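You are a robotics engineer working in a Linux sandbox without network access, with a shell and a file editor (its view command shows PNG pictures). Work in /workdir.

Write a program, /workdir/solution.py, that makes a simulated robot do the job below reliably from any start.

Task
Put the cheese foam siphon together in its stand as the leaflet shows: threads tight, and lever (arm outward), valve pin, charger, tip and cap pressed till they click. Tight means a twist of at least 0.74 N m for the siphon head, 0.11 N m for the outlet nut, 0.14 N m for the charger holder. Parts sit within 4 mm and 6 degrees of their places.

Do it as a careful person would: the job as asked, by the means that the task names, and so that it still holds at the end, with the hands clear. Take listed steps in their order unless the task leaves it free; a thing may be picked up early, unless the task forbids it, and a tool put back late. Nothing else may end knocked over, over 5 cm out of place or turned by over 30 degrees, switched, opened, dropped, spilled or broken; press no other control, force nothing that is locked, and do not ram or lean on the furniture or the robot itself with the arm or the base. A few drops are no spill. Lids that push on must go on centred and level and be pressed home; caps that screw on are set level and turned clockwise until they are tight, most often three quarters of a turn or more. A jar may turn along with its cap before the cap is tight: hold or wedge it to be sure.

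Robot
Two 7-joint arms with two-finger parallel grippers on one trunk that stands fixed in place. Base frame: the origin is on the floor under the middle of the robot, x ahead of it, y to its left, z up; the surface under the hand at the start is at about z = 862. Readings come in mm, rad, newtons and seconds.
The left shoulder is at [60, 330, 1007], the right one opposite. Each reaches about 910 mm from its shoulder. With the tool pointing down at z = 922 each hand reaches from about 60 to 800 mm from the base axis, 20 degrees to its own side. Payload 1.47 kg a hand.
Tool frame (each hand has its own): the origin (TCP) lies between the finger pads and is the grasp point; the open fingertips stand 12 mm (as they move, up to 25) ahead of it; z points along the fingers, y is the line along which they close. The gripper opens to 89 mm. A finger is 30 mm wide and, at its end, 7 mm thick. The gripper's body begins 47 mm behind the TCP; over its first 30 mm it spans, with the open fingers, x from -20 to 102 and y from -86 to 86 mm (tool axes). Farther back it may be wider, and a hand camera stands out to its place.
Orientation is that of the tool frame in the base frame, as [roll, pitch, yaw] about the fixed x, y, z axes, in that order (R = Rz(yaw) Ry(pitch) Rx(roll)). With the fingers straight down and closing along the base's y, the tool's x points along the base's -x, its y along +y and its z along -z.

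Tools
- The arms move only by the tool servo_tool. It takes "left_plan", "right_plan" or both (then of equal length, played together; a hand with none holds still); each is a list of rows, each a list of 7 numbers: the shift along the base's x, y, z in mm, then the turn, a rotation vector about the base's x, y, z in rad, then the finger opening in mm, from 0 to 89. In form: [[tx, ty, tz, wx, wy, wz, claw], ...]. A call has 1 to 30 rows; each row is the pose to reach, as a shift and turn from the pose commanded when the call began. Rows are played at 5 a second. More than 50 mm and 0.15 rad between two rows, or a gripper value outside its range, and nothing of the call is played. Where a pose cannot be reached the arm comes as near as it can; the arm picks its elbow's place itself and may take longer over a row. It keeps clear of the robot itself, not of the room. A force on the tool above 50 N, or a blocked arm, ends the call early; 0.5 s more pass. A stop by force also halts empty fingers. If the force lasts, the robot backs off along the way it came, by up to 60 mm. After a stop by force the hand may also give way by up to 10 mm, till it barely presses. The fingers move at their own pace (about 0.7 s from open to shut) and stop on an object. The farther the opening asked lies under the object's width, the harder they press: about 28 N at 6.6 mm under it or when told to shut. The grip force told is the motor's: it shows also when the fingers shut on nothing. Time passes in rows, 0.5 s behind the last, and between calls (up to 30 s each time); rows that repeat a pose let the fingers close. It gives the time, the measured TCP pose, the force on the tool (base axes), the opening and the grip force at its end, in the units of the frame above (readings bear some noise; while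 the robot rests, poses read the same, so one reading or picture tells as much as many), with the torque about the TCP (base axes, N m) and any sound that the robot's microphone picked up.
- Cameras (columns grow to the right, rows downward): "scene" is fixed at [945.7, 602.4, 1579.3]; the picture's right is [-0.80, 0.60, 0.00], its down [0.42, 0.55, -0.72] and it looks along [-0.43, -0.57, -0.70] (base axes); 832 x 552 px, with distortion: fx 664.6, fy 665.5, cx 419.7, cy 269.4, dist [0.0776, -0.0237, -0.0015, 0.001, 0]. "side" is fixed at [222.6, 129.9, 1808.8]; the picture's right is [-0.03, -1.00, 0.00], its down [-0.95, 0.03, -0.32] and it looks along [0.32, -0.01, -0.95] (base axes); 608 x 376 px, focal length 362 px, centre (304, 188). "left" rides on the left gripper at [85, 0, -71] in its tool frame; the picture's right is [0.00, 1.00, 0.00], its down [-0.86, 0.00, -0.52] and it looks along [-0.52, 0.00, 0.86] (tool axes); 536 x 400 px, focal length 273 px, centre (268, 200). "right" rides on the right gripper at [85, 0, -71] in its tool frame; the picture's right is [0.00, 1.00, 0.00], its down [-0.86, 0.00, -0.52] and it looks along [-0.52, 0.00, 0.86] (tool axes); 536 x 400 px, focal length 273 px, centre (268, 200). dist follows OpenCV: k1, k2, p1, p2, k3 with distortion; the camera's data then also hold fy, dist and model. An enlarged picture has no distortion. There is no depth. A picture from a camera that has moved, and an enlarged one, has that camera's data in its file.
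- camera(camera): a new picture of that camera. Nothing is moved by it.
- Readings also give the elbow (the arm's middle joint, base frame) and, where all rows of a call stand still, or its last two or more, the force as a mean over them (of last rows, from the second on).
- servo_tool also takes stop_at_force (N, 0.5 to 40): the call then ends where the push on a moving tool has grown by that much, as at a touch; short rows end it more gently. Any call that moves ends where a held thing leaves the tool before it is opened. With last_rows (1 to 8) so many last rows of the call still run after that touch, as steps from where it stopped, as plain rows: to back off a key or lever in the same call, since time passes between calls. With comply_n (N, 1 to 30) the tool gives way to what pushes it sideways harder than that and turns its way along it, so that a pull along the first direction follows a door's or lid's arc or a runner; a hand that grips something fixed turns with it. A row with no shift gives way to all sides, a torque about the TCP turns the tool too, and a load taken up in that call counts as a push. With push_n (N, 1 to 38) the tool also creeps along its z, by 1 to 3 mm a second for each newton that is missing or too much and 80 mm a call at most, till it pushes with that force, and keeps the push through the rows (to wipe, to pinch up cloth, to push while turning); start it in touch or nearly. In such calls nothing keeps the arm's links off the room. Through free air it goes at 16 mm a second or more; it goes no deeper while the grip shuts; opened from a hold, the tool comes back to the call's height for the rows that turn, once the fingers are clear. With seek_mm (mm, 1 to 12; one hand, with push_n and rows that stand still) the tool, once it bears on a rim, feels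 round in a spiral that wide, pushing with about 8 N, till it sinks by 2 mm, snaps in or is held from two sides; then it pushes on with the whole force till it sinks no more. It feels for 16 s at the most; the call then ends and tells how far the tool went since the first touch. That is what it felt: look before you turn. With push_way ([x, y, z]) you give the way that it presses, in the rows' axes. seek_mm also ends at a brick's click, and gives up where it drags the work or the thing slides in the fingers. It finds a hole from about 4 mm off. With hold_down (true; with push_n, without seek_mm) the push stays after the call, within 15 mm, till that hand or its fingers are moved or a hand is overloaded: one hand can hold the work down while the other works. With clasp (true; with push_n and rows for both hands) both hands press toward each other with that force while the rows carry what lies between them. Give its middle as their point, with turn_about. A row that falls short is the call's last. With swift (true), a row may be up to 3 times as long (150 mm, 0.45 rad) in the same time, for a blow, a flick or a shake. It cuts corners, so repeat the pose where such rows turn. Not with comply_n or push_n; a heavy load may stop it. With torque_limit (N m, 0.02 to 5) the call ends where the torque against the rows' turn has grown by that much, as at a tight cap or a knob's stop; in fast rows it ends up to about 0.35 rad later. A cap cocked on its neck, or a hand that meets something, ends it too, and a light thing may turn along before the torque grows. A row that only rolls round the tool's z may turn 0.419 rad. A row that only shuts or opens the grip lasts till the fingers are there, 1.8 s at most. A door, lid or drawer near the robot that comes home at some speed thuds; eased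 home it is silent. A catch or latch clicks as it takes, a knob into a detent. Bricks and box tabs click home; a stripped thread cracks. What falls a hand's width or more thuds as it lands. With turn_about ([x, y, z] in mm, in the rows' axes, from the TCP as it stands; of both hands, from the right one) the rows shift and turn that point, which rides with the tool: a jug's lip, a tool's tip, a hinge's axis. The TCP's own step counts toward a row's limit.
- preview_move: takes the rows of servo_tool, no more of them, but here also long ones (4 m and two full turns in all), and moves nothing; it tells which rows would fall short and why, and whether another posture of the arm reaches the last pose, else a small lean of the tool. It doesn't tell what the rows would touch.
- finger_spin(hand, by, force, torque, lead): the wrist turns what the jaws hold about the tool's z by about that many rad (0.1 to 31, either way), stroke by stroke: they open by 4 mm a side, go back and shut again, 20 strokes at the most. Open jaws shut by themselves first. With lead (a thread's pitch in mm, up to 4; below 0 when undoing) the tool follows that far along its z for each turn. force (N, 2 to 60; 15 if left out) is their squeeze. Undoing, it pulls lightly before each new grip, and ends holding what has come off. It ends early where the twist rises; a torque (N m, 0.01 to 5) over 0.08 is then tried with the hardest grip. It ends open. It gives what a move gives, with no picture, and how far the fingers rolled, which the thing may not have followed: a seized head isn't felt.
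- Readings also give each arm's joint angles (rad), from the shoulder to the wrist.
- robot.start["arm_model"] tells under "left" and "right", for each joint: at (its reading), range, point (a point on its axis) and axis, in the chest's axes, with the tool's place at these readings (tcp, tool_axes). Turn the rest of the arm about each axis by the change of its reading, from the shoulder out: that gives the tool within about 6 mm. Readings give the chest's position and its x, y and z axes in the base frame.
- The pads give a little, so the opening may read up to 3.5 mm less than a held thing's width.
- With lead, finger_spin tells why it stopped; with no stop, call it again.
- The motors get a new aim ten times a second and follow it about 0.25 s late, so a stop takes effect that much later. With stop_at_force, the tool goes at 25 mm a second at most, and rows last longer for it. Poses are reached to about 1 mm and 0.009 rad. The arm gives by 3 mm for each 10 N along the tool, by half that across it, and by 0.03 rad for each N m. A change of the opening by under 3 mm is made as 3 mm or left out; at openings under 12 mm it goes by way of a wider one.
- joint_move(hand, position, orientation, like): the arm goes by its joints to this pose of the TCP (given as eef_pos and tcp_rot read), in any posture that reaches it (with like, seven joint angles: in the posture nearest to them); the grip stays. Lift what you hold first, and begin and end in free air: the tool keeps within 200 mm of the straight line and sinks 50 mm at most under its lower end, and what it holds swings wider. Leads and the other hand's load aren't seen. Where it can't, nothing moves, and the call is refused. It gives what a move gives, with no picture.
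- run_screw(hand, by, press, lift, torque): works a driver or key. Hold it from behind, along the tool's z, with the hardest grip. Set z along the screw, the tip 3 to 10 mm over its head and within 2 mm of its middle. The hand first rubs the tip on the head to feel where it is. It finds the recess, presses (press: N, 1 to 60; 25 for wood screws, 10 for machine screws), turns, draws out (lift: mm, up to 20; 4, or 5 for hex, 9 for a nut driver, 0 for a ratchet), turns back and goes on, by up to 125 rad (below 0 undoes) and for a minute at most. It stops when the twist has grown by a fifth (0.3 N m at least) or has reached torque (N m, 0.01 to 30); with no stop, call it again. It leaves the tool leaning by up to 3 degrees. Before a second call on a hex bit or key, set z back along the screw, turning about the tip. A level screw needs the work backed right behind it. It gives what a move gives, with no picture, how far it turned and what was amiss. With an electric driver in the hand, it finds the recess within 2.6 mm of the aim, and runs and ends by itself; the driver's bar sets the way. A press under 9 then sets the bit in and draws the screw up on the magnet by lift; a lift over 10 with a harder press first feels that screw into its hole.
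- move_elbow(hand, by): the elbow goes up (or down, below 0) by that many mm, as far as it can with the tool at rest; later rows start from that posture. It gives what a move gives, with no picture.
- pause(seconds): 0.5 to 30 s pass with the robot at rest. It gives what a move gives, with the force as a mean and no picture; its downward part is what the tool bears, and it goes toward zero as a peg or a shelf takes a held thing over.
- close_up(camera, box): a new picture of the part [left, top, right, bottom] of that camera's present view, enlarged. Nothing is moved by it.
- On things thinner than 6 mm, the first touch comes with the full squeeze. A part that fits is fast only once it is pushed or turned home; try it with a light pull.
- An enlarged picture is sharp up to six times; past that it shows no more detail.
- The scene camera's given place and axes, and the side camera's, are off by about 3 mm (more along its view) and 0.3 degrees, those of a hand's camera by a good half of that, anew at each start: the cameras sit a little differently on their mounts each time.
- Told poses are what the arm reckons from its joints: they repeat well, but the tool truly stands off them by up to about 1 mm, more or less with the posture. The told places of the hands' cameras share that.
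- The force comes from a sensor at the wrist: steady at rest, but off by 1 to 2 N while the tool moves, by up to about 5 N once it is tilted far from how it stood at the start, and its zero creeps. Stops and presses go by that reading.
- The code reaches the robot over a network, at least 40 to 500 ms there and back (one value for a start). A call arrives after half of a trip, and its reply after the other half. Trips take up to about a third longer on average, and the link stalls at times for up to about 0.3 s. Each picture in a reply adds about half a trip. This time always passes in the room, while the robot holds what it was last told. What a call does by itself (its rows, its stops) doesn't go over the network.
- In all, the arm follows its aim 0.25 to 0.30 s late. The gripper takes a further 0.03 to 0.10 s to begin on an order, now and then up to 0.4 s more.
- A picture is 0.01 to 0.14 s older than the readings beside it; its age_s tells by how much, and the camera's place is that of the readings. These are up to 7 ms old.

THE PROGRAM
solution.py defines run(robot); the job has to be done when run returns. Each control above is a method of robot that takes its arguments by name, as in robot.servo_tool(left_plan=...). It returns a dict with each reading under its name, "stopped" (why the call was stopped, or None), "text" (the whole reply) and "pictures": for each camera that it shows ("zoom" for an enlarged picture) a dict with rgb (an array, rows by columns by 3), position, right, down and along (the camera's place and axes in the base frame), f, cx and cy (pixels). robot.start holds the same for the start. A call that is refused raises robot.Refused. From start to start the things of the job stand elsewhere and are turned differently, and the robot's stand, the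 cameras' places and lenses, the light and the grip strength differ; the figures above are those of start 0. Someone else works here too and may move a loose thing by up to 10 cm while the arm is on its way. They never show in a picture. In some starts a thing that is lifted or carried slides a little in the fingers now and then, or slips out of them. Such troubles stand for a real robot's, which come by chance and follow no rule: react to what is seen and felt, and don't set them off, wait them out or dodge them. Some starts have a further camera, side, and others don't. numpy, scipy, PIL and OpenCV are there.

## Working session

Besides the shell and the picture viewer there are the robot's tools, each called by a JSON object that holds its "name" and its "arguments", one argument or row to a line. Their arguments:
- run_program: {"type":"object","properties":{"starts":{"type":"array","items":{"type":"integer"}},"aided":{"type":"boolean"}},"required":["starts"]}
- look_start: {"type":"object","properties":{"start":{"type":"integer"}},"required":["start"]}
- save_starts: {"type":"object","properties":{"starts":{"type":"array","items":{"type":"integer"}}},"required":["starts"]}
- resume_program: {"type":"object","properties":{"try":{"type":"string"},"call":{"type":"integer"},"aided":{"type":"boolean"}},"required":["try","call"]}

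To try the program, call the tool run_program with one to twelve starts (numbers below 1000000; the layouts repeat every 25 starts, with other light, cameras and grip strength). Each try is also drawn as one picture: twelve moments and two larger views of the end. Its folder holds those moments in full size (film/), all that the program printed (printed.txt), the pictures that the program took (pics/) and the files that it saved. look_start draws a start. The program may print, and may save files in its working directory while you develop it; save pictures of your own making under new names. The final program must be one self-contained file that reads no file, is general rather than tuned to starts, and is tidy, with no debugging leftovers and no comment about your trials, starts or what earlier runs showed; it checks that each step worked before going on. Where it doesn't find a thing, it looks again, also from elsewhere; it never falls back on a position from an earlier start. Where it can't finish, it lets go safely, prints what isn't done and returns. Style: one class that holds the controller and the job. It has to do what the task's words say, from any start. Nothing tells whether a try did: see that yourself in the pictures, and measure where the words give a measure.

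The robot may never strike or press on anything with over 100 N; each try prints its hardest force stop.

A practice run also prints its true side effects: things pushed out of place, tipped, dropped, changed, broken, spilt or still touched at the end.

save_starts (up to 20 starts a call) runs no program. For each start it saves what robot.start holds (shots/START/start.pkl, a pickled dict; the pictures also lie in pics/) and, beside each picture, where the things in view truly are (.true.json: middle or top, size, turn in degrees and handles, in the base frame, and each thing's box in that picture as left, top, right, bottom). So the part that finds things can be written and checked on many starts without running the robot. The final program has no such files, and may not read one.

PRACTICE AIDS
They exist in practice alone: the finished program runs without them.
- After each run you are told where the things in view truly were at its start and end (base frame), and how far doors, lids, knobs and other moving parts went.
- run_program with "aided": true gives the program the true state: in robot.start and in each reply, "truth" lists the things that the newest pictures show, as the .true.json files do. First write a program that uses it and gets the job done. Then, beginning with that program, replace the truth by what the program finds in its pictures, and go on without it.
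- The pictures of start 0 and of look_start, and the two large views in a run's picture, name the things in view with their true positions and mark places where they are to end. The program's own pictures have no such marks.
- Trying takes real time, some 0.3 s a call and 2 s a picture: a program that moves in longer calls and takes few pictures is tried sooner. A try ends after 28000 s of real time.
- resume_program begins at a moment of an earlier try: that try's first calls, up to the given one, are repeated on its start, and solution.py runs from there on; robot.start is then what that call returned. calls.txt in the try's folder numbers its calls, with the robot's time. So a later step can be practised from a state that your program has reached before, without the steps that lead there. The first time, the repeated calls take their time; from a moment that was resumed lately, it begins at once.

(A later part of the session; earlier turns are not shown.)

View /workdir/tmp/m0.png

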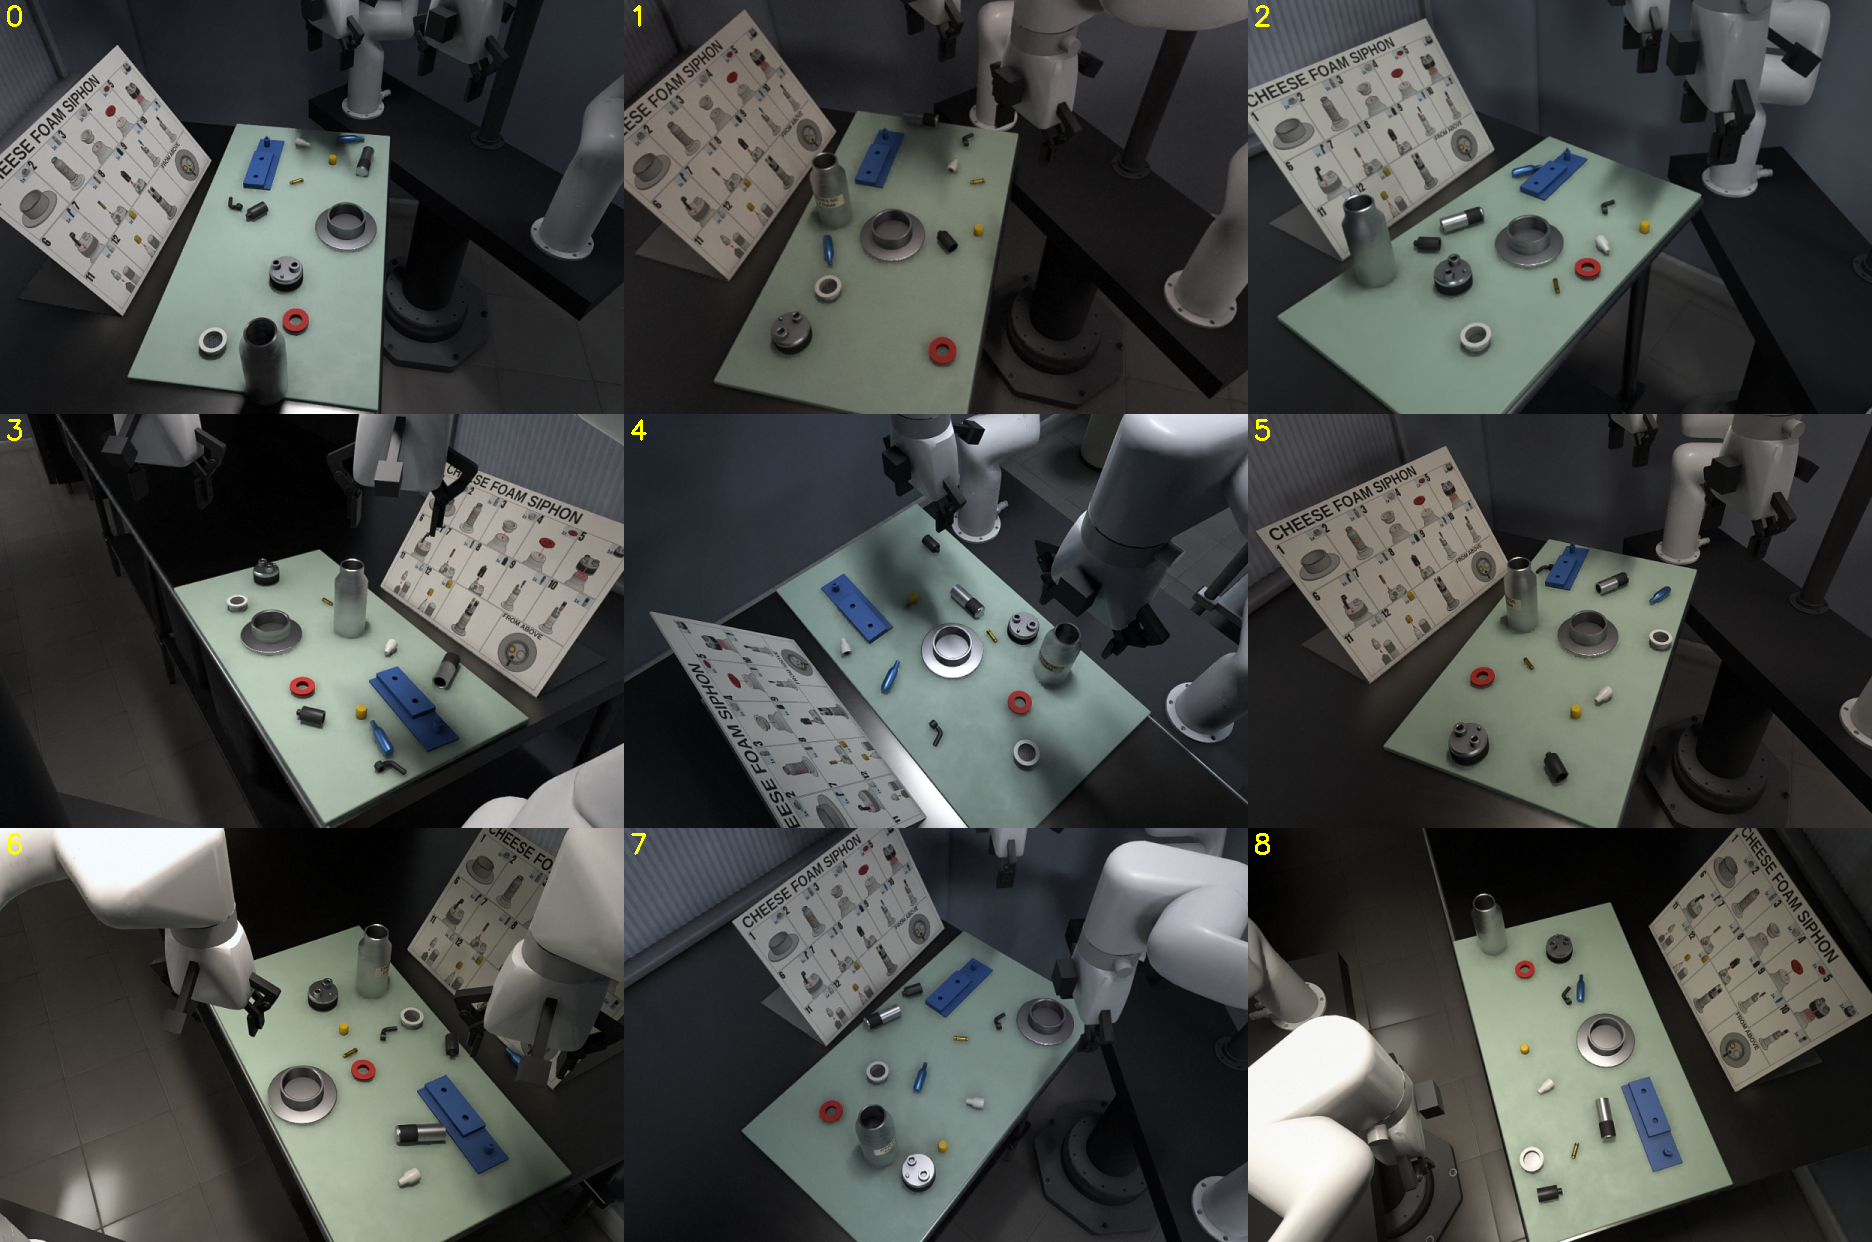

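View /workdir/tmp/m1.png

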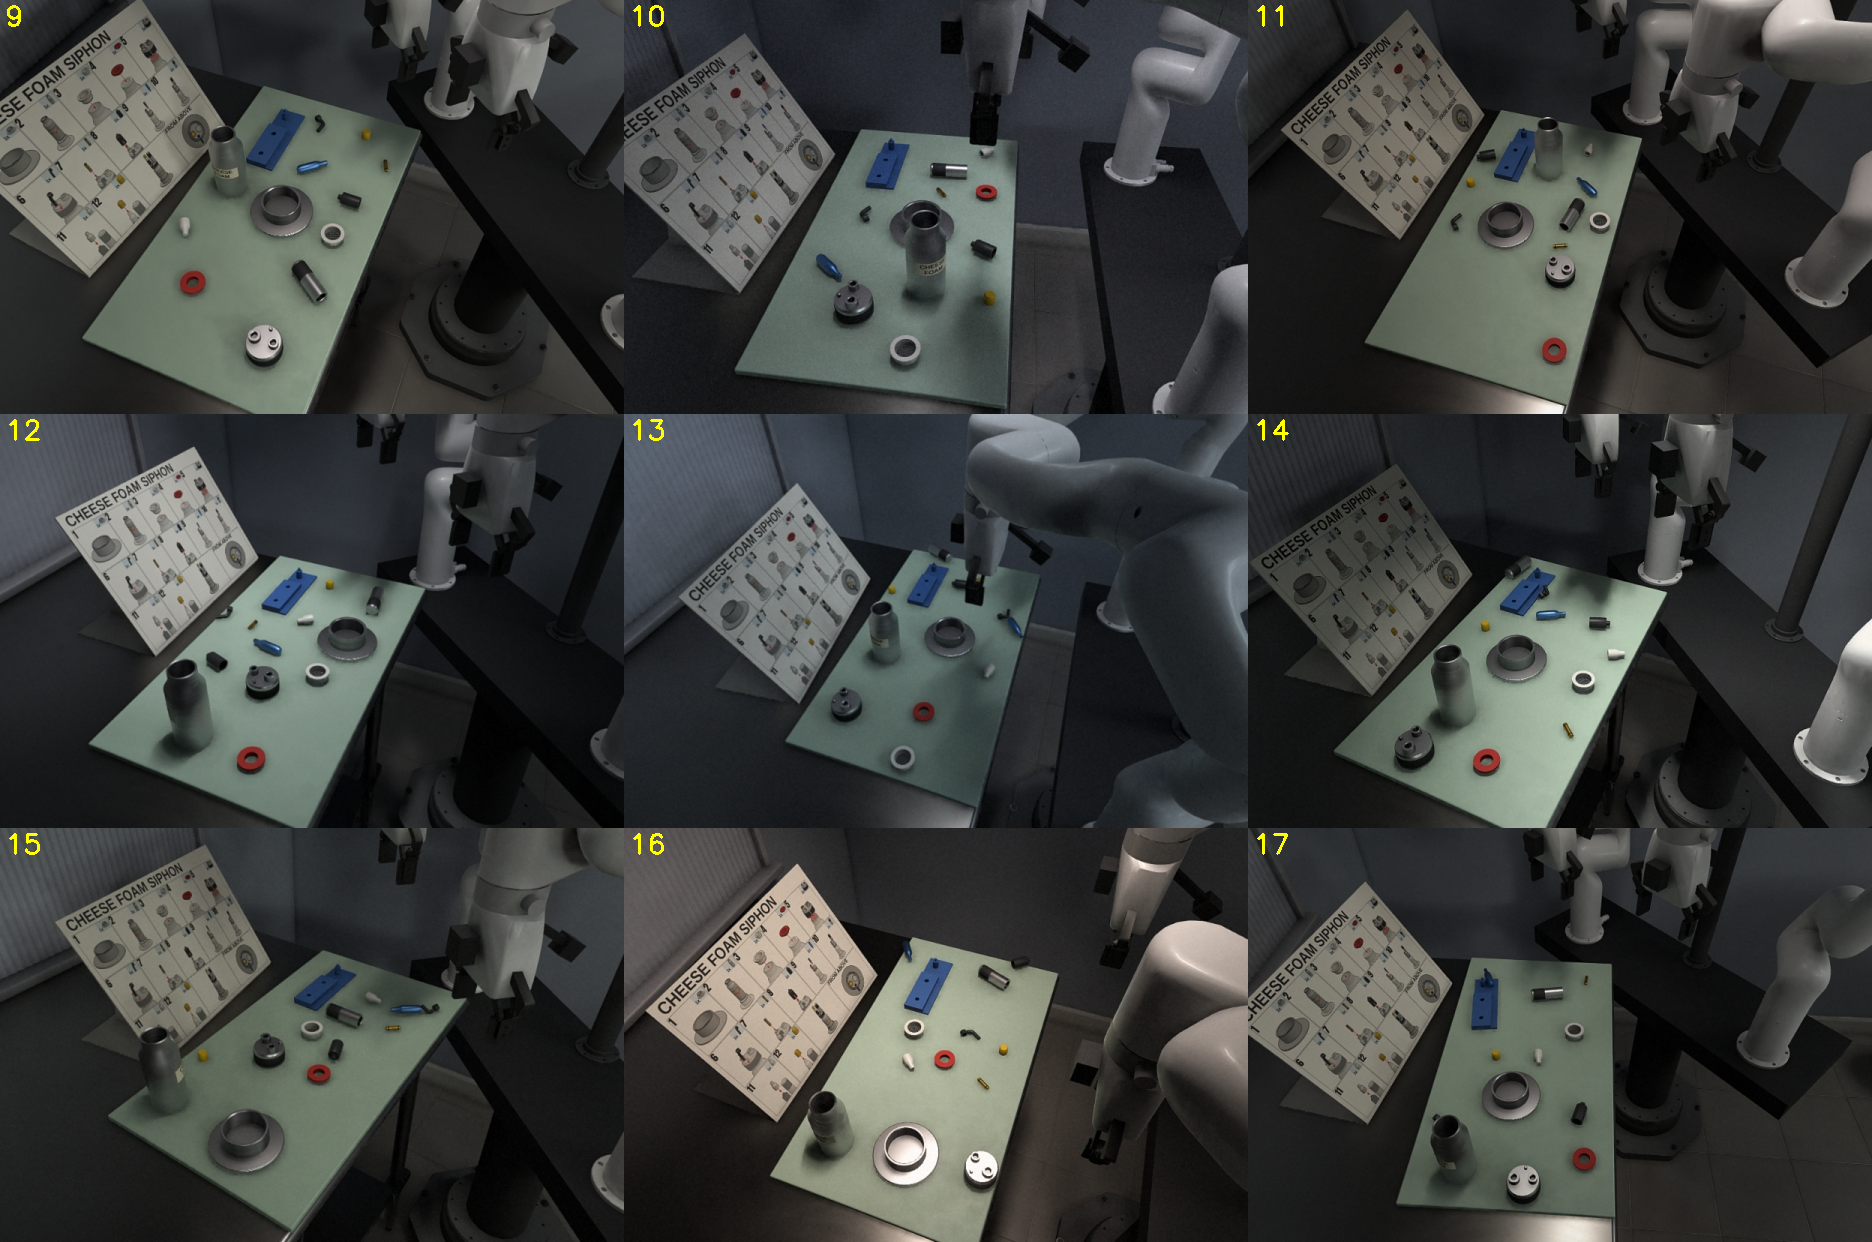

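```bash
cd /workdir; python3 -c "
import json,glob
T={}
for s in range(20):
    for f in glob.glob(f'shots/{s}/pics/*.true.json'):
        for t in json.load(open(f))['things']:
            T.setdefault(t['name'],{})[s]=t
for n,v in T.items():
    print(n)
    for s,t in v.items(): print('  ',s,[int(x) for x in t['centre']],[int(x) for x in t['size']],t['yaw'],t['tilt'],t['foot_top_z'],{k:x for k,x in t.items() if k not in ('name','centre','size','yaw','tilt','foot_top_z','box')} or '')
"
cat > solution.py <<'E'
import numpy as np, cv2
def run(robot):
    def cu(cam,box,name):
        r=robot.close_up(camera=cam,box=box)
        p=r['pictures']['zoom']
        print(name,r['text'][:300],{k:(v if k!='rgb' else v.shape) for k,v in p.items()})
        cv2.imwrite(name+'.png',p['rgb'][:,:,::-1])
    cu('scene',[0,30,340,350],'leaf')
    for i,(x,y) in enumerate([(10,130),(90,100),(170,60),(60,200),(140,160),(220,120),(100,250),(190,200),(240,170)]):
        cu('scene',[x,y,x+138,y+92],f'leaf{i}')
    for t in robot.start['truth'] if isinstance(robot.start['truth'],list) else []:
        print(t)
    print(robot.start['truth'])
E
```

```text
siphon stand
   0 [494, 105, 881] [120, 120, 38] 10.0 0 [862.0, 900.0] 
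   1 [523, -28, 881] [120, 120, 38] -135.0 0 [862.0, 900.0] 
   2 [563, -36, 881] [120, 120, 38] -139.0 0 [862.0, 900.0] 
   3 [503, 63, 881] [120, 120, 38] 111.0 0 [862.0, 900.0] 
   4 [390, -50, 881] [120, 120, 38] -90.0 0 [862.0, 900.0] 
   5 [513, 6, 881] [120, 120, 38] -142.0 0 [862.0, 900.0] 
   6 [445, 1, 881] [120, 120, 38] -31.0 0 [862.0, 900.0] 
   7 [344, -46, 881] [120, 120, 38] 137.0 0 [862.0, 900.0] 
   8 [697, -13, 881] [120, 120, 38] 58.0 0 [862.0, 900.0] 
   9 [603, -80, 881] [120, 120, 38] 37.0 0 [862.0, 900.0] 
   10 [517, 92, 881] [120, 120, 38] -167.0 0 [862.0, 900.0] 
   11 [625, -47, 881] [120, 120, 38] 81.0 0 [862.0, 900.0] 
   12 [466, -16, 881] [120, 120, 38] 128.0 0 [862.0, 900.0] 
   13 [460, 19, 881] [120, 120, 38] 90.0 0 [862.0, 900.0] 
   14 [575, 4, 881] [120, 120, 38] 158.0 0 [862.0, 900.0] 
   15 [694, 209, 881] [120, 120, 38] 2.0 0 [862.0, 900.0] 
   16 [615, 202, 881] [120, 120, 38] 4.0 0 [862.0, 900.0] 
   17 [671, 95, 881] [120, 120, 38] -130.0 0 [862.0, 900.0] 
   18 [537, -18, 881] [120, 120, 38] -94.0 0 [862.0, 900.0] 
   19 [513, -29, 881] [120, 120, 38] -137.0 0 [862.0, 900.0] 
siphon bottle
   0 [791, 278, 934] [62, 62, 145] -74.0 0 [862.0, 1007.0] 
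   1 [590, -129, 934] [62, 62, 145] 140.0 0 [862.0, 1007.0] 
   2 [813, 0, 934] [62, 62, 145] 5.0 0 [862.0, 1007.0] 
   3 [565, -77, 934] [62, 62, 145] 71.0 0 [862.0, 1007.0] 
   4 [277, 100, 934] [62, 62, 145] 89.0 0 [862.0, 1007.0] 
   5 [616, -84, 934] [62, 62, 145] 100.0 0 [862.0, 1007.0] 
   6 [732, -44, 934] [62, 62, 145] -9.0 0 [862.0, 1007.0] 
   7 [697, 201, 934] [62, 62, 145] -129.0 0 [862.0, 1007.0] 
   8 [534, 283, 934] [62, 62, 145] 171.0 0 [862.0, 1007.0] 
   9 [671, -176, 934] [62, 62, 145] 137.0 0 [862.0, 1007.0] 
   10 [485, 235, 934] [62, 62, 145] -145.0 0 [862.0, 1007.0] 
   11 [470, -145, 934] [62, 62, 145] 36.0 0 [862.0, 1007.0] 
   12 [793, 115, 934] [62, 62, 145] 70.0 0 [862.0, 1007.0] 
   13 [578, 112, 934] [62, 62, 145] 158.0 0 [862.0, 1007.0] 
   14 [708, 97, 934] [62, 62, 145] 14.0 0 [862.0, 1007.0] 
   15 [813, 92, 934] [62, 62, 145] -77.0 0 [862.0, 1007.0] 
   16 [743, 222, 934] [62, 62, 145] 161.0 0 [862.0, 1007.0] 
   17 [833, 158, 934] [62, 62, 145] 92.0 0 [862.0, 1007.0] 
   18 [430, 227, 934] [62, 62, 145] -11.0 0 [862.0, 1007.0] 
   19 [615, -105, 934] [62, 62, 145] -2.0 0 [862.0, 1007.0] 
neck sieve
   0 [822, 172, 871] [43, 43, 18] -28.0 0 [862.0, 880.0] 
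   1 [671, 19, 871] [43, 43, 18] -21.0 0 [862.0, 880.0] 
   2 [658, 164, 871] [43, 43, 18] 106.0 0 [862.0, 880.0] 
   3 [578, 165, 871] [43, 43, 18] -133.0 0 [862.0, 880.0] 
   4 [425, 180, 871] [43, 43, 18] 136.0 0 [862.0, 880.0] 
   5 [394, 79, 871] [43, 43, 18] -178.0 0 [862.0, 880.0] 
   6 [669, -139, 871] [43, 43, 18] -133.0 0 [862.0, 880.0] 
   7 [698, 48, 871] [43, 43, 18] -137.0 0 [862.0, 880.0] 
   8 [489, -201, 871] [43, 43, 18] 80.0 0 [862.0, 880.0] 
   9 [538, 12, 871] [43, 43, 18] -112.0 0 [862.0, 880.0] 
   10 [493, 366, 871] [43, 43, 18] 92.0 0 [862.0, 880.0] 
   11 [448, 45, 871] [43, 43, 18] 148.0 0 [862.0, 880.0] 
   12 [558, 59, 871] [43, 43, 18] 176.0 0 [862.0, 880.0] 
   13 [446, 337, 871] [43, 43, 18] -119.0 0 [862.0, 880.0] 
   14 [475, 110, 871] [43, 43, 18] 63.0 0 [862.0, 880.0] 
   15 [539, -39, 871] [43, 43, 18] 59.0 0 [862.0, 880.0] 
   16 [705, -61, 871] [43, 43, 18] -149.0 0 [862.0, 880.0] 
   17 [460, 56, 871] [43, 43, 18] 106.0 0 [862.0, 880.0] 
   18 [553, 118, 871] [43, 43, 18] -81.0 0 [862.0, 880.0] 
   19 [602, 93, 871] [43, 43, 18] 43.0 0 [862.0, 880.0] 
head gasket
   0 [695, 217, 867] [43, 43, 10] 59.0 0 [862.0, 872.0] 
   1 [570, 215, 867] [43, 43, 10] 143.0 0 [862.0, 872.0] 
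   2 [474, 44, 867] [43, 43, 10] -44.0 0 [862.0, 872.0] 
   3 [374, -37, 867] [43, 43, 10] 50.0 0 [862.0, 872.0] 
   4 [367, 109, 867] [43, 43, 10] 169.0 0 [862.0, 872.0] 
   5 [734, 32, 867] [43, 43, 10] 93.0 0 [862.0, 872.0] 
   6 [525, -85, 867] [43, 43, 10] 46.0 0 [862.0, 872.0] 
   7 [787, 121, 867] [43, 43, 10] -149.0 0 [862.0, 872.0] 
   8 [583, 196, 867] [43, 43, 10] -114.0 0 [862.0, 872.0] 
   9 [797, 8, 867] [43, 43, 10] -166.0 0 [862.0, 872.0] 
   10 [406, -26, 867] [43, 43, 10] 19.0 0 [862.0, 872.0] 
   11 [661, 246, 867] [43, 43, 10] 137.0 0 [862.0, 872.0] 
   12 [720, 197, 867] [43, 43, 10] 120.0 0 [862.0, 872.0] 
   13 [446, 230, 867] [43, 43, 10] 14.0 0 [862.0, 872.0] 
   14 [685, 216, 867] [43, 43, 10] 152.0 0 [862.0, 872.0] 
   15 [551, 84, 867] [43, 43, 10] -136.0 0 [862.0, 872.0] 
   16 [618, -12, 867] [43, 43, 10] -113.0 0 [862.0, 872.0] 
   17 [655, 297, 867] [43, 43, 10] 99.0 0 [862.0, 872.0] 
   18 [474, 117, 867] [43, 43, 10] -37.0 0 [862.0, 872.0] 
   19 [523, 146, 867] [43, 43, 10] -81.0 0 [862.0, 872.0] 
siphon head
   0 [656, 135, 884] [58, 58, 44] 135.0 0 [862.0, 906.0] 
   1 [754, 66, 884] [58, 58, 44] 24.0 0 [862.0, 906.0] 
   2 [691, 42, 884] [58, 58, 44] -104.0 0 [862.0, 906.0] 
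   3 [700, 145, 884] [58, 58, 44] 45.0 0 [862.0, 906.0] 
   4 [257, 7, 884] [58, 58, 44] 109.0 0 [862.0, 906.0] 
   5 [792, 165, 884] [58, 58, 44] -62.0 0 [862.0, 906.0] 
   6 [667, 37, 884] [58, 58, 44] -17.0 0 [862.0, 906.0] 
   7 [632, 253, 884] [58, 58, 44] 126.0 0 [862.0, 906.0] 
   8 [669, 219, 884] [58, 58, 44] -179.0 0 [862.0, 906.0] 
   9 [721, 164, 884] [58, 58, 44] -44.0 0 [862.0, 906.0] 
   10 [587, 298, 884] [58, 58, 44] 101.0 0 [862.0, 906.0] 
   11 [580, 115, 884] [58, 58, 44] 117.0 0 [862.0, 906.0] 
   12 [659, 52, 884] [58, 58, 44] 132.0 0 [862.0, 906.0] 
   13 [595, 271, 884] [58, 58, 44] 124.0 0 [862.0, 906.0] 
   14 [789, 159, 884] [58, 58, 44] 62.0 0 [862.0, 906.0] 
   15 [632, 17, 884] [58, 58, 44] -77.0 0 [862.0, 906.0] 
   16 [479, 189, 884] [58, 58, 44] 148.0 0 [862.0, 906.0] 
   17 [770, 264, 884] [58, 58, 44] -43.0 0 [862.0, 906.0] 
   18 [616, 224, 884] [58, 58, 44] -59.0 0 [862.0, 906.0] 
   19 [671, 46, 884] [58, 58, 44] 9.0 0 [862.0, 906.0] 
siphon lever
   0 [633, -83, 868] [14, 39, 31] 147.0 93 [857.0, 878.0] 
   1 [253, -174, 868] [14, 39, 31] 90.0 93 [857.0, 878.0] 
   2 [405, -116, 868] [14, 39, 31] 109.0 93 [857.0, 878.0] 
   3 [247, -206, 868] [14, 39, 31] 152.0 93 [857.0, 878.0] 
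   4 [520, 52, 868] [14, 39, 31] -67.0 93 [857.0, 878.0] 
   5 [508, -236, 868] [14, 39, 31] -56.0 93 [857.0, 878.0] 
   6 [624, -107, 868] [14, 39, 31] -151.0 93 [857.0, 878.0] 
   7 [436, -55, 868] [14, 39, 31] 120.0 93 [857.0, 878.0] 
   8 [655, 108, 868] [14, 39, 31] -51.0 93 [857.0, 878.0] 
   9 [449, -268, 868] [14, 39, 31] -54.0 93 [857.0, 878.0] 
   10 [627, 72, 868] [14, 39, 31] 152.0 93 [857.0, 878.0] 
   11 [713, -103, 868] [14, 39, 31] 112.0 93 [857.0, 878.0] 
   12 [672, -196, 868] [14, 39, 31] -99.0 93 [857.0, 878.0] 
   13 [357, -101, 868] [14, 39, 31] -173.0 93 [857.0, 878.0] 
   14 [455, -190, 870] [14, 39, 31] 143.0 111 [854.0, 887.0] 
   15 [282, -63, 874] [14, 39, 31] -70.0 145 [853.0, 895.0] 
   16 [587, -91, 868] [14, 39, 31] 58.0 93 [857.0, 878.0] 
   17 [816, 58, 868] [14, 39, 31] -50.0 93 [857.0, 878.0] 
   18 [748, 6, 856] [14, 39, 31] -37.0 93 [845.0, 866.0] 
   19 [370, -230, 870] [14, 39, 31] 45.0 86 [860.0, 881.0] 
brass valve pin
   0 [491, -64, 866] [8, 8, 30] 75.0 90 [862.0, 870.0] 
   1 [310, -59, 866] [8, 8, 30] 68.0 90 [862.0, 870.0] 
   2 [531, 73, 866] [8, 8, 30] 1.0 90 [862.0, 870.0] 
   3 [644, -13, 866] [8, 8, 30] -33.0 90 [862.0, 870.0] 
   4 [310, -23, 866] [8, 8, 30] 170.0 90 [862.0, 870.0] 
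   5 [647, 32, 866] [8, 8, 30] -172.0 90 [862.0, 870.0] 
   6 [557, -52, 866] [8, 8, 30] 143.0 90 [862.0, 870.0] 
   7 [525, -20, 866] [8, 8, 30] -101.0 90 [862.0, 870.0] 
   8 [570, -208, 866] [8, 8, 30] -33.0 90 [862.0, 870.0] 
   9 [368, -106, 866] [8, 8, 30] 159.0 90 [862.0, 870.0] 
   10 [496, -17, 866] [8, 8, 30] -142.0 90 [862.0, 870.0] 
   11 [548, 55, 866] [8, 8, 30] 67.0 90 [862.0, 870.0] 
   12 [626, -136, 866] [8, 8, 30] 138.0 90 [862.0, 870.0] 
   13 [451, -212, 866] [8, 8, 30] 129.0 90 [862.0, 870.0] 
   14 [540, 201, 866] [8, 8, 30] 4.0 90 [862.0, 870.0] 
   15 [376, -22, 866] [8, 8, 30] 86.0 90 [862.0, 870.0] 
   16 [526, 15, 866] [8, 8, 30] 58.0 90 [862.0, 870.0] 
   17 [314, -59, 866] [8, 8, 30] -18.0 90 [862.0, 870.0] 
   18 [520, -112, 866] [8, 8, 30] 47.0 90 [862.0, 870.0] 
   19 [350, -143, 866] [8, 8, 30] 93.0 90 [862.0, 870.0] 
outlet nut
   0 [614, -33, 873] [24, 22, 44] 93.0 90 [862.0, 884.0] 
   1 [449, 38, 873] [24, 22, 44] 1.0 90 [862.0, 884.0] 
   2 [737, -51, 873] [24, 22, 44] 78.0 90 [862.0, 884.0] 
   3 [311, -69, 873] [24, 22, 44] 178.0 90 [862.0, 884.0] 
   4 [256, -269, 873] [24, 22, 44] 179.0 90 [862.0, 884.0] 
   5 [685, 249, 873] [24, 22, 44] 4.0 90 [862.0, 884.0] 
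   6 [625, -223, 873] [24, 22, 44] -78.0 90 [862.0, 884.0] 
   7 [619, -149, 873] [24, 22, 44] 108.0 90 [862.0, 884.0] 
   8 [504, -266, 873] [24, 22, 44] 84.0 90 [862.0, 884.0] 
   9 [477, -51, 873] [24, 22, 44] 45.0 90 [862.0, 884.0] 
   10 [401, 141, 873] [24, 22, 44] 65.0 90 [862.0, 884.0] 
   11 [585, -253, 873] [24, 22, 44] 77.0 90 [862.0, 884.0] 
   12 [723, -45, 873] [24, 22, 44] 27.0 90 [862.0, 884.0] 
   13 [492, -170, 873] [24, 22, 44] 95.0 90 [862.0, 884.0] 
   14 [378, -38, 873] [24, 22, 44] -112.0 90 [862.0, 884.0] 
   15 [509, 33, 873] [24, 22, 44] 155.0 90 [862.0, 884.0] 
   16 [539, -340, 873] [24, 22, 44] -48.0 90 [862.0, 884.0] 
   17 [595, 220, 873] [24, 22, 44] -60.0 90 [862.0, 884.0] 
   18 [448, -250, 873] [24, 22, 44] -148.0 90 [862.0, 884.0] 
   19 [414, 87, 873] [24, 22, 44] -37.0 90 [862.0, 884.0] 
gas charger
   0 [306, -104, 871] [18, 18, 65] 146.0 90 [862.0, 880.0] 
   1 [638, -57, 871] [18, 18, 65] 71.0 90 [862.0, 880.0] 
   2 [546, -257, 871] [18, 18, 65] -74.0 90 [859.0, 883.0] 
   3 [298, -184, 871] [18, 18, 65] -56.0 90 [860.0, 882.0] 
   4 [513, -82, 871] [18, 18, 65] -152.0 90 [862.0, 880.0] 
   5 [318, -43, 871] [18, 18, 65] 21.0 90 [862.0, 880.0] 
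   6 [642, -342, 859] [18, 18, 65] -42.0 90 [848.0, 870.0] 
   7 [614, 65, 871] [18, 18, 65] -111.0 90 [862.0, 880.0] 
   8 [685, 116, 871] [18, 18, 65] 71.0 90 [862.0, 880.0] 
   9 [508, -159, 871] [18, 18, 65] 177.0 90 [862.0, 880.0] 
   10 [652, 220, 871] [18, 18, 65] 141.0 90 [862.0, 880.0] 
   11 [421, -56, 871] [18, 18, 65] -80.0 90 [862.0, 880.0] 
   12 [620, -53, 871] [18, 18, 65] -55.0 90 [862.0, 880.0] 
   13 [320, -60, 871] [18, 18, 65] 37.0 90 [861.0, 881.0] 
   14 [467, -103, 871] [18, 18, 65] 166.0 90 [862.0, 880.0] 
   15 [332, -71, 871] [18, 18, 65] -99.0 90 [861.0, 881.0] 
   16 [811, -283, 871] [18, 18, 65] 122.0 90 [862.0, 880.0] 
   17 [501, -223, 876] [18, 18, 65] -21.0 90 [866.0, 886.0] 
   18 [451, -116, 871] [18, 18, 65] -175.0 90 [862.0, 880.0] 
   19 [559, -188, 871] [18, 18, 65] 17.0 90 [862.0, 880.0] 
charger holder
   0 [338, -17, 875] [27, 27, 77] 37.0 90 [862.0, 889.0] 
   1 [308, -282, 875] [27, 27, 77] 134.0 90 [862.0, 889.0] 
   2 [676, -107, 875] [27, 27, 77] -160.0 90 [862.0, 889.0] 
   3 [478, -269, 875] [27, 27, 77] -14.0 90 [862.0, 889.0] 
   4 [296, -110, 875] [27, 27, 77] 92.0 90 [862.0, 889.0] 
   5 [394, -117, 875] [27, 27, 77] -171.0 90 [862.0, 889.0] 
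   6 [430, -204, 875] [27, 27, 77] 112.0 90 [862.0, 889.0] 
   7 [685, -83, 875] [27, 27, 77] 25.0 90 [862.0, 889.0] 
   8 [641, -171, 875] [27, 27, 77] -98.0 90 [862.0, 889.0] 
   9 [613, 83, 875] [27, 27, 77] -79.0 90 [862.0, 889.0] 
   10 [489, -83, 875] [27, 27, 77] 3.0 90 [862.0, 889.0] 
   11 [490, 0, 875] [27, 27, 77] -145.0 90 [862.0, 889.0] 
   12 [356, -114, 875] [27, 27, 77] 53.0 90 [862.0, 889.0] 
   13 [587, -286, 875] [27, 27, 77] 149.0 90 [862.0, 889.0] 
   14 [484, -300, 875] [27, 27, 77] 36.0 90 [862.0, 889.0] 
   15 [466, -72, 875] [27, 27, 77] -46.0 90 [862.0, 889.0] 
   16 [587, -267, 875] [27, 27, 77] -21.0 90 [862.0, 889.0] 
   17 [427, -80, 875] [27, 27, 77] -34.0 90 [862.0, 889.0] 
   18 [663, 12, 875] [27, 27, 77] -20.0 90 [862.0, 889.0] 
   19 [285, -142, 875] [27, 27, 77] -44.0 90 [862.0, 889.0] 
foam tip
   0 [406, -157, 871] [19, 19, 33] 119.0 90 [862.0, 881.0] 
   1 [329, -119, 871] [19, 19, 33] -144.0 90 [862.0, 881.0] 
   2 [438, -4, 871] [19, 19, 33] 102.0 90 [862.0, 881.0] 
   3 [515, -165, 871] [19, 19, 33] 167.0 90 [862.0, 881.0] 
   4 [543, -188, 871] [19, 19, 33] -111.0 90 [862.0, 881.0] 
   5 [558, 158, 871] [19, 19, 33] 21.0 90 [862.0, 881.0] 
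   6 [350, -203, 871] [19, 19, 33] 137.0 90 [862.0, 881.0] 
   7 [517, 128, 871] [19, 19, 33] -15.0 90 [862.0, 881.0] 
   8 [551, -75, 871] [19, 19, 33] -157.0 90 [862.0, 881.0] 
   9 [782, -108, 871] [19, 19, 33] 80.0 90 [862.0, 881.0] 
   10 [414, -172, 871] [19, 19, 33] -139.0 90 [862.0, 881.0] 
   11 [357, -156, 871] [19, 19, 33] -137.0 90 [862.0, 881.0] 
   12 [522, -107, 871] [19, 19, 33] -4.0 90 [862.0, 881.0] 
   13 [348, 93, 871] [19, 19, 33] 83.0 90 [862.0, 881.0] 
   14 [385, 60, 871] [19, 19, 33] 162.0 90 [862.0, 881.0] 
   15 [387, -121, 871] [19, 19, 33] 127.0 90 [862.0, 881.0] 
   16 [682, 22, 871] [19, 19, 33] 136.0 90 [862.0, 881.0] 
   17 [569, 58, 871] [19, 19, 33] 55.0 90 [862.0, 881.0] 
   18 [686, -292, 871] [19, 19, 33] 155.0 90 [862.0, 881.0] 
   19 [433, -83, 871] [19, 19, 33] -25.0 90 [862.0, 881.0] 
tip cap
   0 [388, -69, 871] [18, 18, 18] 2.0 0 [862.0, 880.0] 
   1 [385, 50, 871] [18, 18, 18] 79.0 0 [862.0, 880.0] 
   2 [355, -43, 871] [18, 18, 18] -77.0 0 [862.0, 880.0] 
   3 [341, -146, 871] [18, 18, 18] -33.0 0 [862.0, 880.0] 
   4 [373, -188, 871] [18, 18, 18] 40.0 0 [862.0, 880.0] 
   5 [614, 170, 871] [18, 18, 18] -71.0 0 [862.0, 880.0] 
   6 [605, -25, 871] [18, 18, 18] -54.0 0 [862.0, 880.0] 
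   7 [586, 209, 871] [18, 18, 18] -133.0 0 [862.0, 880.0] 
   8 [533, 15, 871] [18, 18, 18] 135.0 0 [862.0, 880.0] 
   9 [369, -198, 871] [18, 18, 18] -32.0 0 [862.0, 880.0] 
   10 [382, 250, 871] [18, 18, 18] 14.0 0 [862.0, 880.0] 
   11 [647, -192, 871] [18, 18, 18] 90.0 0 [862.0, 880.0] 
   12 [421, -216, 871] [18, 18, 18] -58.0 0 [862.0, 880.0] 
   13 [656, -92, 871] [18, 18, 18] -63.0 0 [862.0, 880.0] 
   14 [610, -113, 871] [18, 18, 18] -54.0 0 [862.0, 880.0] 
   15 [755, -7, 871] [18, 18, 18] -167.0 0 [862.0, 880.0] 
   16 [510, -76, 871] [18, 18, 18] 1.0 0 [862.0, 880.0] 
   17 [634, -8, 871] [18, 18, 18] -83.0 0 [862.0, 880.0] 
   18 [435, -39, 871] [18, 18, 18] 145.0 0 [862.0, 880.0] 
   19 [374, -12, 871] [18, 18, 18] 37.0 0 [862.0, 880.0] 
small drying block
   0 [511, -158, 878] [170, 58, 31] -135.0 0 [862.0, 893.0] 
   1 [441, -228, 878] [170, 58, 31] -135.0 0 [862.0, 893.0] 
   2 [489, -241, 878] [170, 58, 31] -129.0 0 [862.0, 893.0] 
   3 [379, -220, 878] [170, 58, 31] -139.0 0 [862.0, 893.0] 
   4 [473, -250, 878] [170, 58, 31] -90.0 0 [862.0, 893.0] 
   5 [453, -228, 878] [170, 58, 31] -130.0 0 [862.0, 893.0] 
   6 [476, -264, 878] [170, 58, 31] -135.0 0 [862.0, 893.0] 
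   7 [511, -158, 878] [170, 58, 31] -135.0 0 [862.0, 893.0] 
   9 [547, -264, 878] [170, 58, 31] -135.0 0 [862.0, 893.0] 
   10 [623, -100, 878] [170, 58, 31] -90.0 0 [862.0, 893.0] 
   11 [511, -228, 878] [170, 58, 31] -135.0 0 [862.0, 893.0] 
   12 [511, -228, 878] [170, 58, 31] -135.0 0 [862.0, 893.0] 
   13 [573, -150, 878] [170, 58, 31] -90.0 0 [862.0, 893.0] 
   14 [484, -208, 878] [170, 58, 31] -134.0 0 [862.0, 893.0] 
   15 [476, -193, 878] [170, 58, 31] -135.0 0 [862.0, 893.0] 
   17 [554, -161, 878] [170, 58, 31] -127.0 0 [862.0, 893.0] 
   18 [623, -200, 878] [170, 58, 31] -90.0 0 [862.0, 893.0] 
   19 [427, -202, 878] [170, 58, 31] -132.0 0 [862.0, 893.0] 
leaflet
   1 [704, -309, 983] [420, 193, 265] -141.0 0 [850.0, 1115.0] 
   3 [683, -328, 983] [420, 193, 265] -133.0 0 [850.0, 1115.0] 
   4 [707, -65, 983] [420, 193, 265] -91.0 0 [850.0, 1115.0] 
   7 [737, -256, 983] [420, 193, 265] -131.0 0 [850.0, 1115.0] 
```

{"name": "run_program", "arguments": {
  "starts": [2],
  "aided": true
}}

```text
start 2: the program ran to its end; ended at 3 s after 10 calls; force stops 0; side effects: none; picture: runs/002_start2/film.png
truly, at the start (base frame, mm): siphon stand middle [563.0, -36.0, 881.0], turned -139.0 degrees; siphon bottle middle [813.0, 0.0, 934.0], turned 5.0 degrees; neck sieve middle [658.0, 164.0, 871.0], turned 106.0 degrees; head gasket middle [474.0, 44.0, 867.0], turned -44.0 degrees; siphon head middle [691.0, 42.0, 884.0], turned -104.0 degrees; siphon lever middle [405.0, -116.0, 868.0], turned 109.0 degrees; brass valve pin middle [531.0, 73.0, 866.0], turned 1.0 degrees; outlet nut middle [737.0, -51.0, 873.0], turned 78.0 degrees; gas charger middle [546.0, -257.0, 871.0], turned -74.0 degrees; charger holder middle [676.0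, -107.0, 875.0], turned -160.0 degrees; foam tip middle [438.0, -4.0, 871.0], turned 102.0 degrees; tip cap middle [355.0, -43.0, 871.0], turned -77.0 degrees; small drying block middle [489.0, -241.0, 878.0], turned -129.0 degrees
truly, at the end (base frame, mm): siphon stand middle [563.0, -36.0, 881.0], turned -139.0 degrees; siphon bottle middle [813.0, 0.0, 934.0], turned 5.0 degrees; neck sieve middle [658.0, 164.0, 871.0], turned 106.0 degrees; head gasket middle [474.0, 44.0, 867.0], turned -44.0 degrees; siphon head middle [691.0, 42.0, 884.0], turned -104.0 degrees; siphon lever middle [405.0, -116.0, 868.0], turned 109.0 degrees; brass valve pin middle [531.0, 73.0, 866.0], turned 1.0 degrees; outlet nut middle [737.0, -51.0, 873.0], turned 78.0 degrees; gas charger middle [546.0, -257.0, 871.0], turned -74.0 degrees; charger holder middle [676.0, -107.0, 875.0], turned -160.0 degrees; foam tip middle [438.0, -4.0, 871.0], turned 102.0 degrees; tip cap middle [355.0, -43.0, 871.0], turned -77.0 degrees; small drying block middle [489.0, -241.0, 878.0], turned -129.0 degrees
ize': [18.0, 18.0, 65.0], 'yaw': -74.0, 'tilt': 90, 'foot_top_z': [859.0, 883.0]}
{'name': 'charger holder', 'centre': [676.0, -107.0, 875.0], 'size': [27.0, 27.0, 77.0], 'yaw': -160.0, 'tilt': 90, 'foot_top_z': [862.0, 889.0]}
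{'name': 'foam tip', 'centre': [438.0, -4.0, 871.0], 'size': [19.0, 19.0, 33.0], 'yaw': 102.0, 'tilt': 90, 'foot_top_z': [862.0, 881.0]}
{'name': 'tip cap', 'centre': [355.0, -43.0, 871.0], 'size': [18.0, 18.0, 18.0], 'yaw': -77.0, 'tilt': 0, 'foot_top_z': [862.0, 880.0]}
{'name': 'small drying block', 'centre': [489.0, -241.0, 878.0], 'size': [170.0, 58.0, 31.0], 'yaw': -129.0, 'tilt': 0, 'foot_top_z': [862.0, 893.0]}
[{'name': 'siphon stand', 'centre': [563.0, -36.0, 881.0], 'size': [120.0, 120.0, 38.0], 'yaw': -139.0, 'tilt': 0, 'foot_top_z': [862.0, 900.0]}, {'name': 'siphon bottle', 'centre': [813.0, 0.0, 934.0], 'size': [62.0, 62.0, 145.0], 'yaw': 5.0, 'tilt': 0, 'foot_top_z': [862.0, 1007.0]}, {'name': 'neck sieve', 'centre': [658.0, 164.0, 871.0], 'size': [43.0, 43.0, 18.0], 'yaw': 106.0, 'tilt': 0, 'foot_top_z': [862.0, 880.0]}, {'name': 'head gasket', 'centre': [474.0, 44.0, 867.0], 'size': [43.0, 43.0, 10.0], 'yaw': -44.0, 'tilt': 0, 'foot_top_z': [862.0, 872.0]}, {'name': 'siphon head', 'centre': [691.0, 42.0, 884.0], 'size': [58.0, 58.0, 44.0], 'yaw': -104.0, 'tilt': 0, 'foot_top_z': [862.0, 906.0]}, {'name': 'siphon lever', 'centre': [405.0, -116.0, 868.0], 'size': [14.0, 39.0, 31.0], 'yaw': 109.0, 'tilt': 93, 'foot_top_z': [857.0, 878.0]}, {'name': 'brass valve pin', 'centre': [531.0, 73.0, 866.0], 'size': [8.0, 8.0, 30.0], 'yaw': 1.0, 'tilt': 90, 'foot_top_z': [862.0, 870.0]}, {'name': 'outlet nut', 'centre': [737.0, -51.0, 873.0], 'size': [24.0, 22.0, 44.0], 'yaw': 78.0, 'tilt': 90, 'foot_top_z': [862.0, 884.0]}, {'name': 'gas charger', 'centre': [546.0, -257.0, 871.0], 'size': [18.0, 18.0, 65.0], 'yaw': -74.0, 'tilt': 90, 'foot_top_z': [859.0, 883.0]}, {'name': 'charger holder', 'centre': [676.0, -107.0, 875.0], 'size': [27.0, 27.0, 77.0], 'yaw': -160.0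, 'tilt': 90, 'foot_top_z': [862.0, 889.0]}, {'name': 'foam tip', 'centre': [438.0, -4.0, 871.0], 'size': [19.0, 19.0, 33.0], 'yaw': 102.0, 'tilt': 90, 'foot_top_z': [862.0, 881.0]}, {'name': 'tip cap', 'centre': [355.0, -43.0, 871.0], 'size': [18.0, 18.0, 18.0], 'yaw': -77.0, 'tilt': 0, 'foot_top_z': [862.0, 880.0]}, {'name': 'small drying block', 'centre': [489.0, -241.0, 878.0], 'size': [170.0, 58.0, 31.0], 'yaw': -129.0, 'tilt': 0, 'foot_top_z': [862.0, 893.0]}]
```

```bash
cd /workdir; ls runs runs/002_start2 runs/002_start2/*/; head -c 2500 runs/002_start2/printed.txt; cat runs/002_start2/calls.txt
```

```text
runs:
002_start2

runs/002_start2:
calls.txt
film
film.png
leaf.png
leaf0.png
leaf1.png
leaf2.png
leaf3.png
leaf4.png
leaf5.png
leaf6.png
leaf7.png
leaf8.png
pics
printed.txt
solution.py

runs/002_start2/film/:
00_0s.png
01_0s.png
02_0s.png
03_0s.png
04_0s.png
05_0s.png
06_3s.png
07_3s.png
08_3s.png
09_3s.png
10_3s.png
11_3s.png

runs/002_start2/pics/:
000_left.json
000_left.png
000_right.json
000_right.png
000_scene.json
000_scene.png
000_side.json
000_side.png
001_zoom.json
001_zoom.png
002_zoom.json
002_zoom.png
003_zoom.json
003_zoom.png
004_zoom.json
004_zoom.png
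005_zoom.json
005_zoom.png
006_zoom.json
006_zoom.png
007_zoom.json
007_zoom.png
008_zoom.json
008_zoom.png
009_zoom.json
009_zoom.png
010_zoom.json
010_zoom.png
leaf 1.74 times; it has an f, cx and cy of its own {'position': array([ 614. ,  697.6, 1508.5]), 'right': array([-0.9894,  0.1451,  0.    ]), 'down': array([ 0.0873,  0.5951, -0.7989]), 'along': array([-0.1159, -0.7904, -0.6015]), 'f': 1288.8, 'cx': 737.3, 'cy': 410.8, 'age_s': 0.051, 'rgb': (550, 832, 3)}
leaf0 6.03 times; it has an f, cx and cy of its own {'position': array([ 614. ,  697.6, 1508.5]), 'right': array([-0.9894,  0.1451,  0.    ]), 'down': array([ 0.0873,  0.5951, -0.7989]), 'along': array([-0.1159, -0.7904, -0.6015]), 'f': 4478.0, 'cx': 2436.9, 'cy': 828.2, 'age_s': 0.029, 'rgb': (550, 832, 3)}
leaf1 6.01 times; it has an f, cx and cy of its own {'position': array([ 614. ,  697.6, 1508.5]), 'right': array([-0.9894,  0.1451,  0.    ]), 'down': array([ 0.0873,  0.5951, -0.7989]), 'along': array([-0.1159, -0.7904, -0.6015]), 'f': 4466.0, 'cx': 1965.1, 'cy': 1007.3, 'age_s': 0.05, 'rgb': (550, 832, 3)}
leaf2 6.02 times; it has an f, cx and cy of its own {'position': array([ 614. ,  697.6, 1508.5]), 'right': array([-0.9894,  0.1451,  0.    ]), 'down': array([ 0.0873,  0.5951, -0.7989]), 'along': array([-0.1159, -0.7904, -0.6015]), 'f': 4474.0, 'cx': 1494.8, 'cy': 1248.9, 'age_s': 0.038, 'rgb': (550, 832, 3)}
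leaf3 6.03 times; it has an f, cx and cy of its own {'position': array([ 614. ,  697.6, 1508.5]), 'right': array([-0.9894,  0.1451,  0.    ]), 'down': array([ 0.0873,  0.5951, -0.7989]), 'along': array([-0.1159, -0.7904, -0.6015]), 'f': 4478.0, 'cx': 2148.1, 'cy': 414.3, 'age_s': 0.05, 'rgb': (550, 832, 3)}
leaf4 6.01 times; it has an f, cx and cy of its own {'position': array([ 614. ,  697.6, 1508.5]), 'right': array([-0.9894,  0.1451,  0.    ]), 'down': array([ 0.0873,  0.5951, -0.7989]), 'along': array([-0.1159, -0.7904, -0.6015]), 'f': 4462.0, 'cx': 1672.1, 'cy': 652.9, 'age_s': 0.038, 'rgb': (550, 832, 3)}
leaf5 6.01 times; it has an f, cx and cy of its own {'position': array([ 614. ,  697.6, 1508.5]), 'right': array([-0.9894,  0.1451,  0.    ]), 'down': array([ 0.0873,  0.5951, -0.7989]), 'along': array([-0.1159, -0.7904, -0.6015]), 'f': 4462.0, 'cx': 1197.1, 'cy': 892.1, 'age_s': 0.039, 'rgb': (550, 832, 3)}
leaf6 6.02 times; it has an f, cx and cy of its own {'position': array([ 614. ,  697.6, 1508.5]), 'right': array([-0.9894,  0.1451,  0.    ]), 'down': array([ 0.0873,  0.5951, -0.7989]), 'along': array([-0.1159, -0.7904, -0.6015]), 'f': 4470.0, 'cx': 1910.9, 'cy': 115.5, 'age_s': 0.027, 'rgb': (550, 832, 3)}
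leaf7 6.00 times; it h1 0.1 s close_up
2 0.5 s close_up
3 0.8 s close_up
4 1.1 s close_up
5 1.4 s close_up
6 1.7 s close_up
7 2.0 s close_up
8 2.3 s close_up
9 2.6 s close_up
10 3.0 s close_up
```

View /workdir/runs/002_start2/leaf.png

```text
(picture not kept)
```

View /workdir/runs/002_start2/film.png

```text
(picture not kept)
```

```bash
cd /workdir; python3 -c "
import cv2,numpy as np
ims=[cv2.imread(f'runs/002_start2/leaf{i}.png') for i in range(9)]
ims=[cv2.convertScaleAbs(cv2.resize(i,(666,440)),alpha=1.7) for i in ims]
cv2.imwrite('tmp/a.png',np.vstack([np.hstack(ims[i:i+3]) for i in (0,3,6)]))
"
```

```text
(no output)
```

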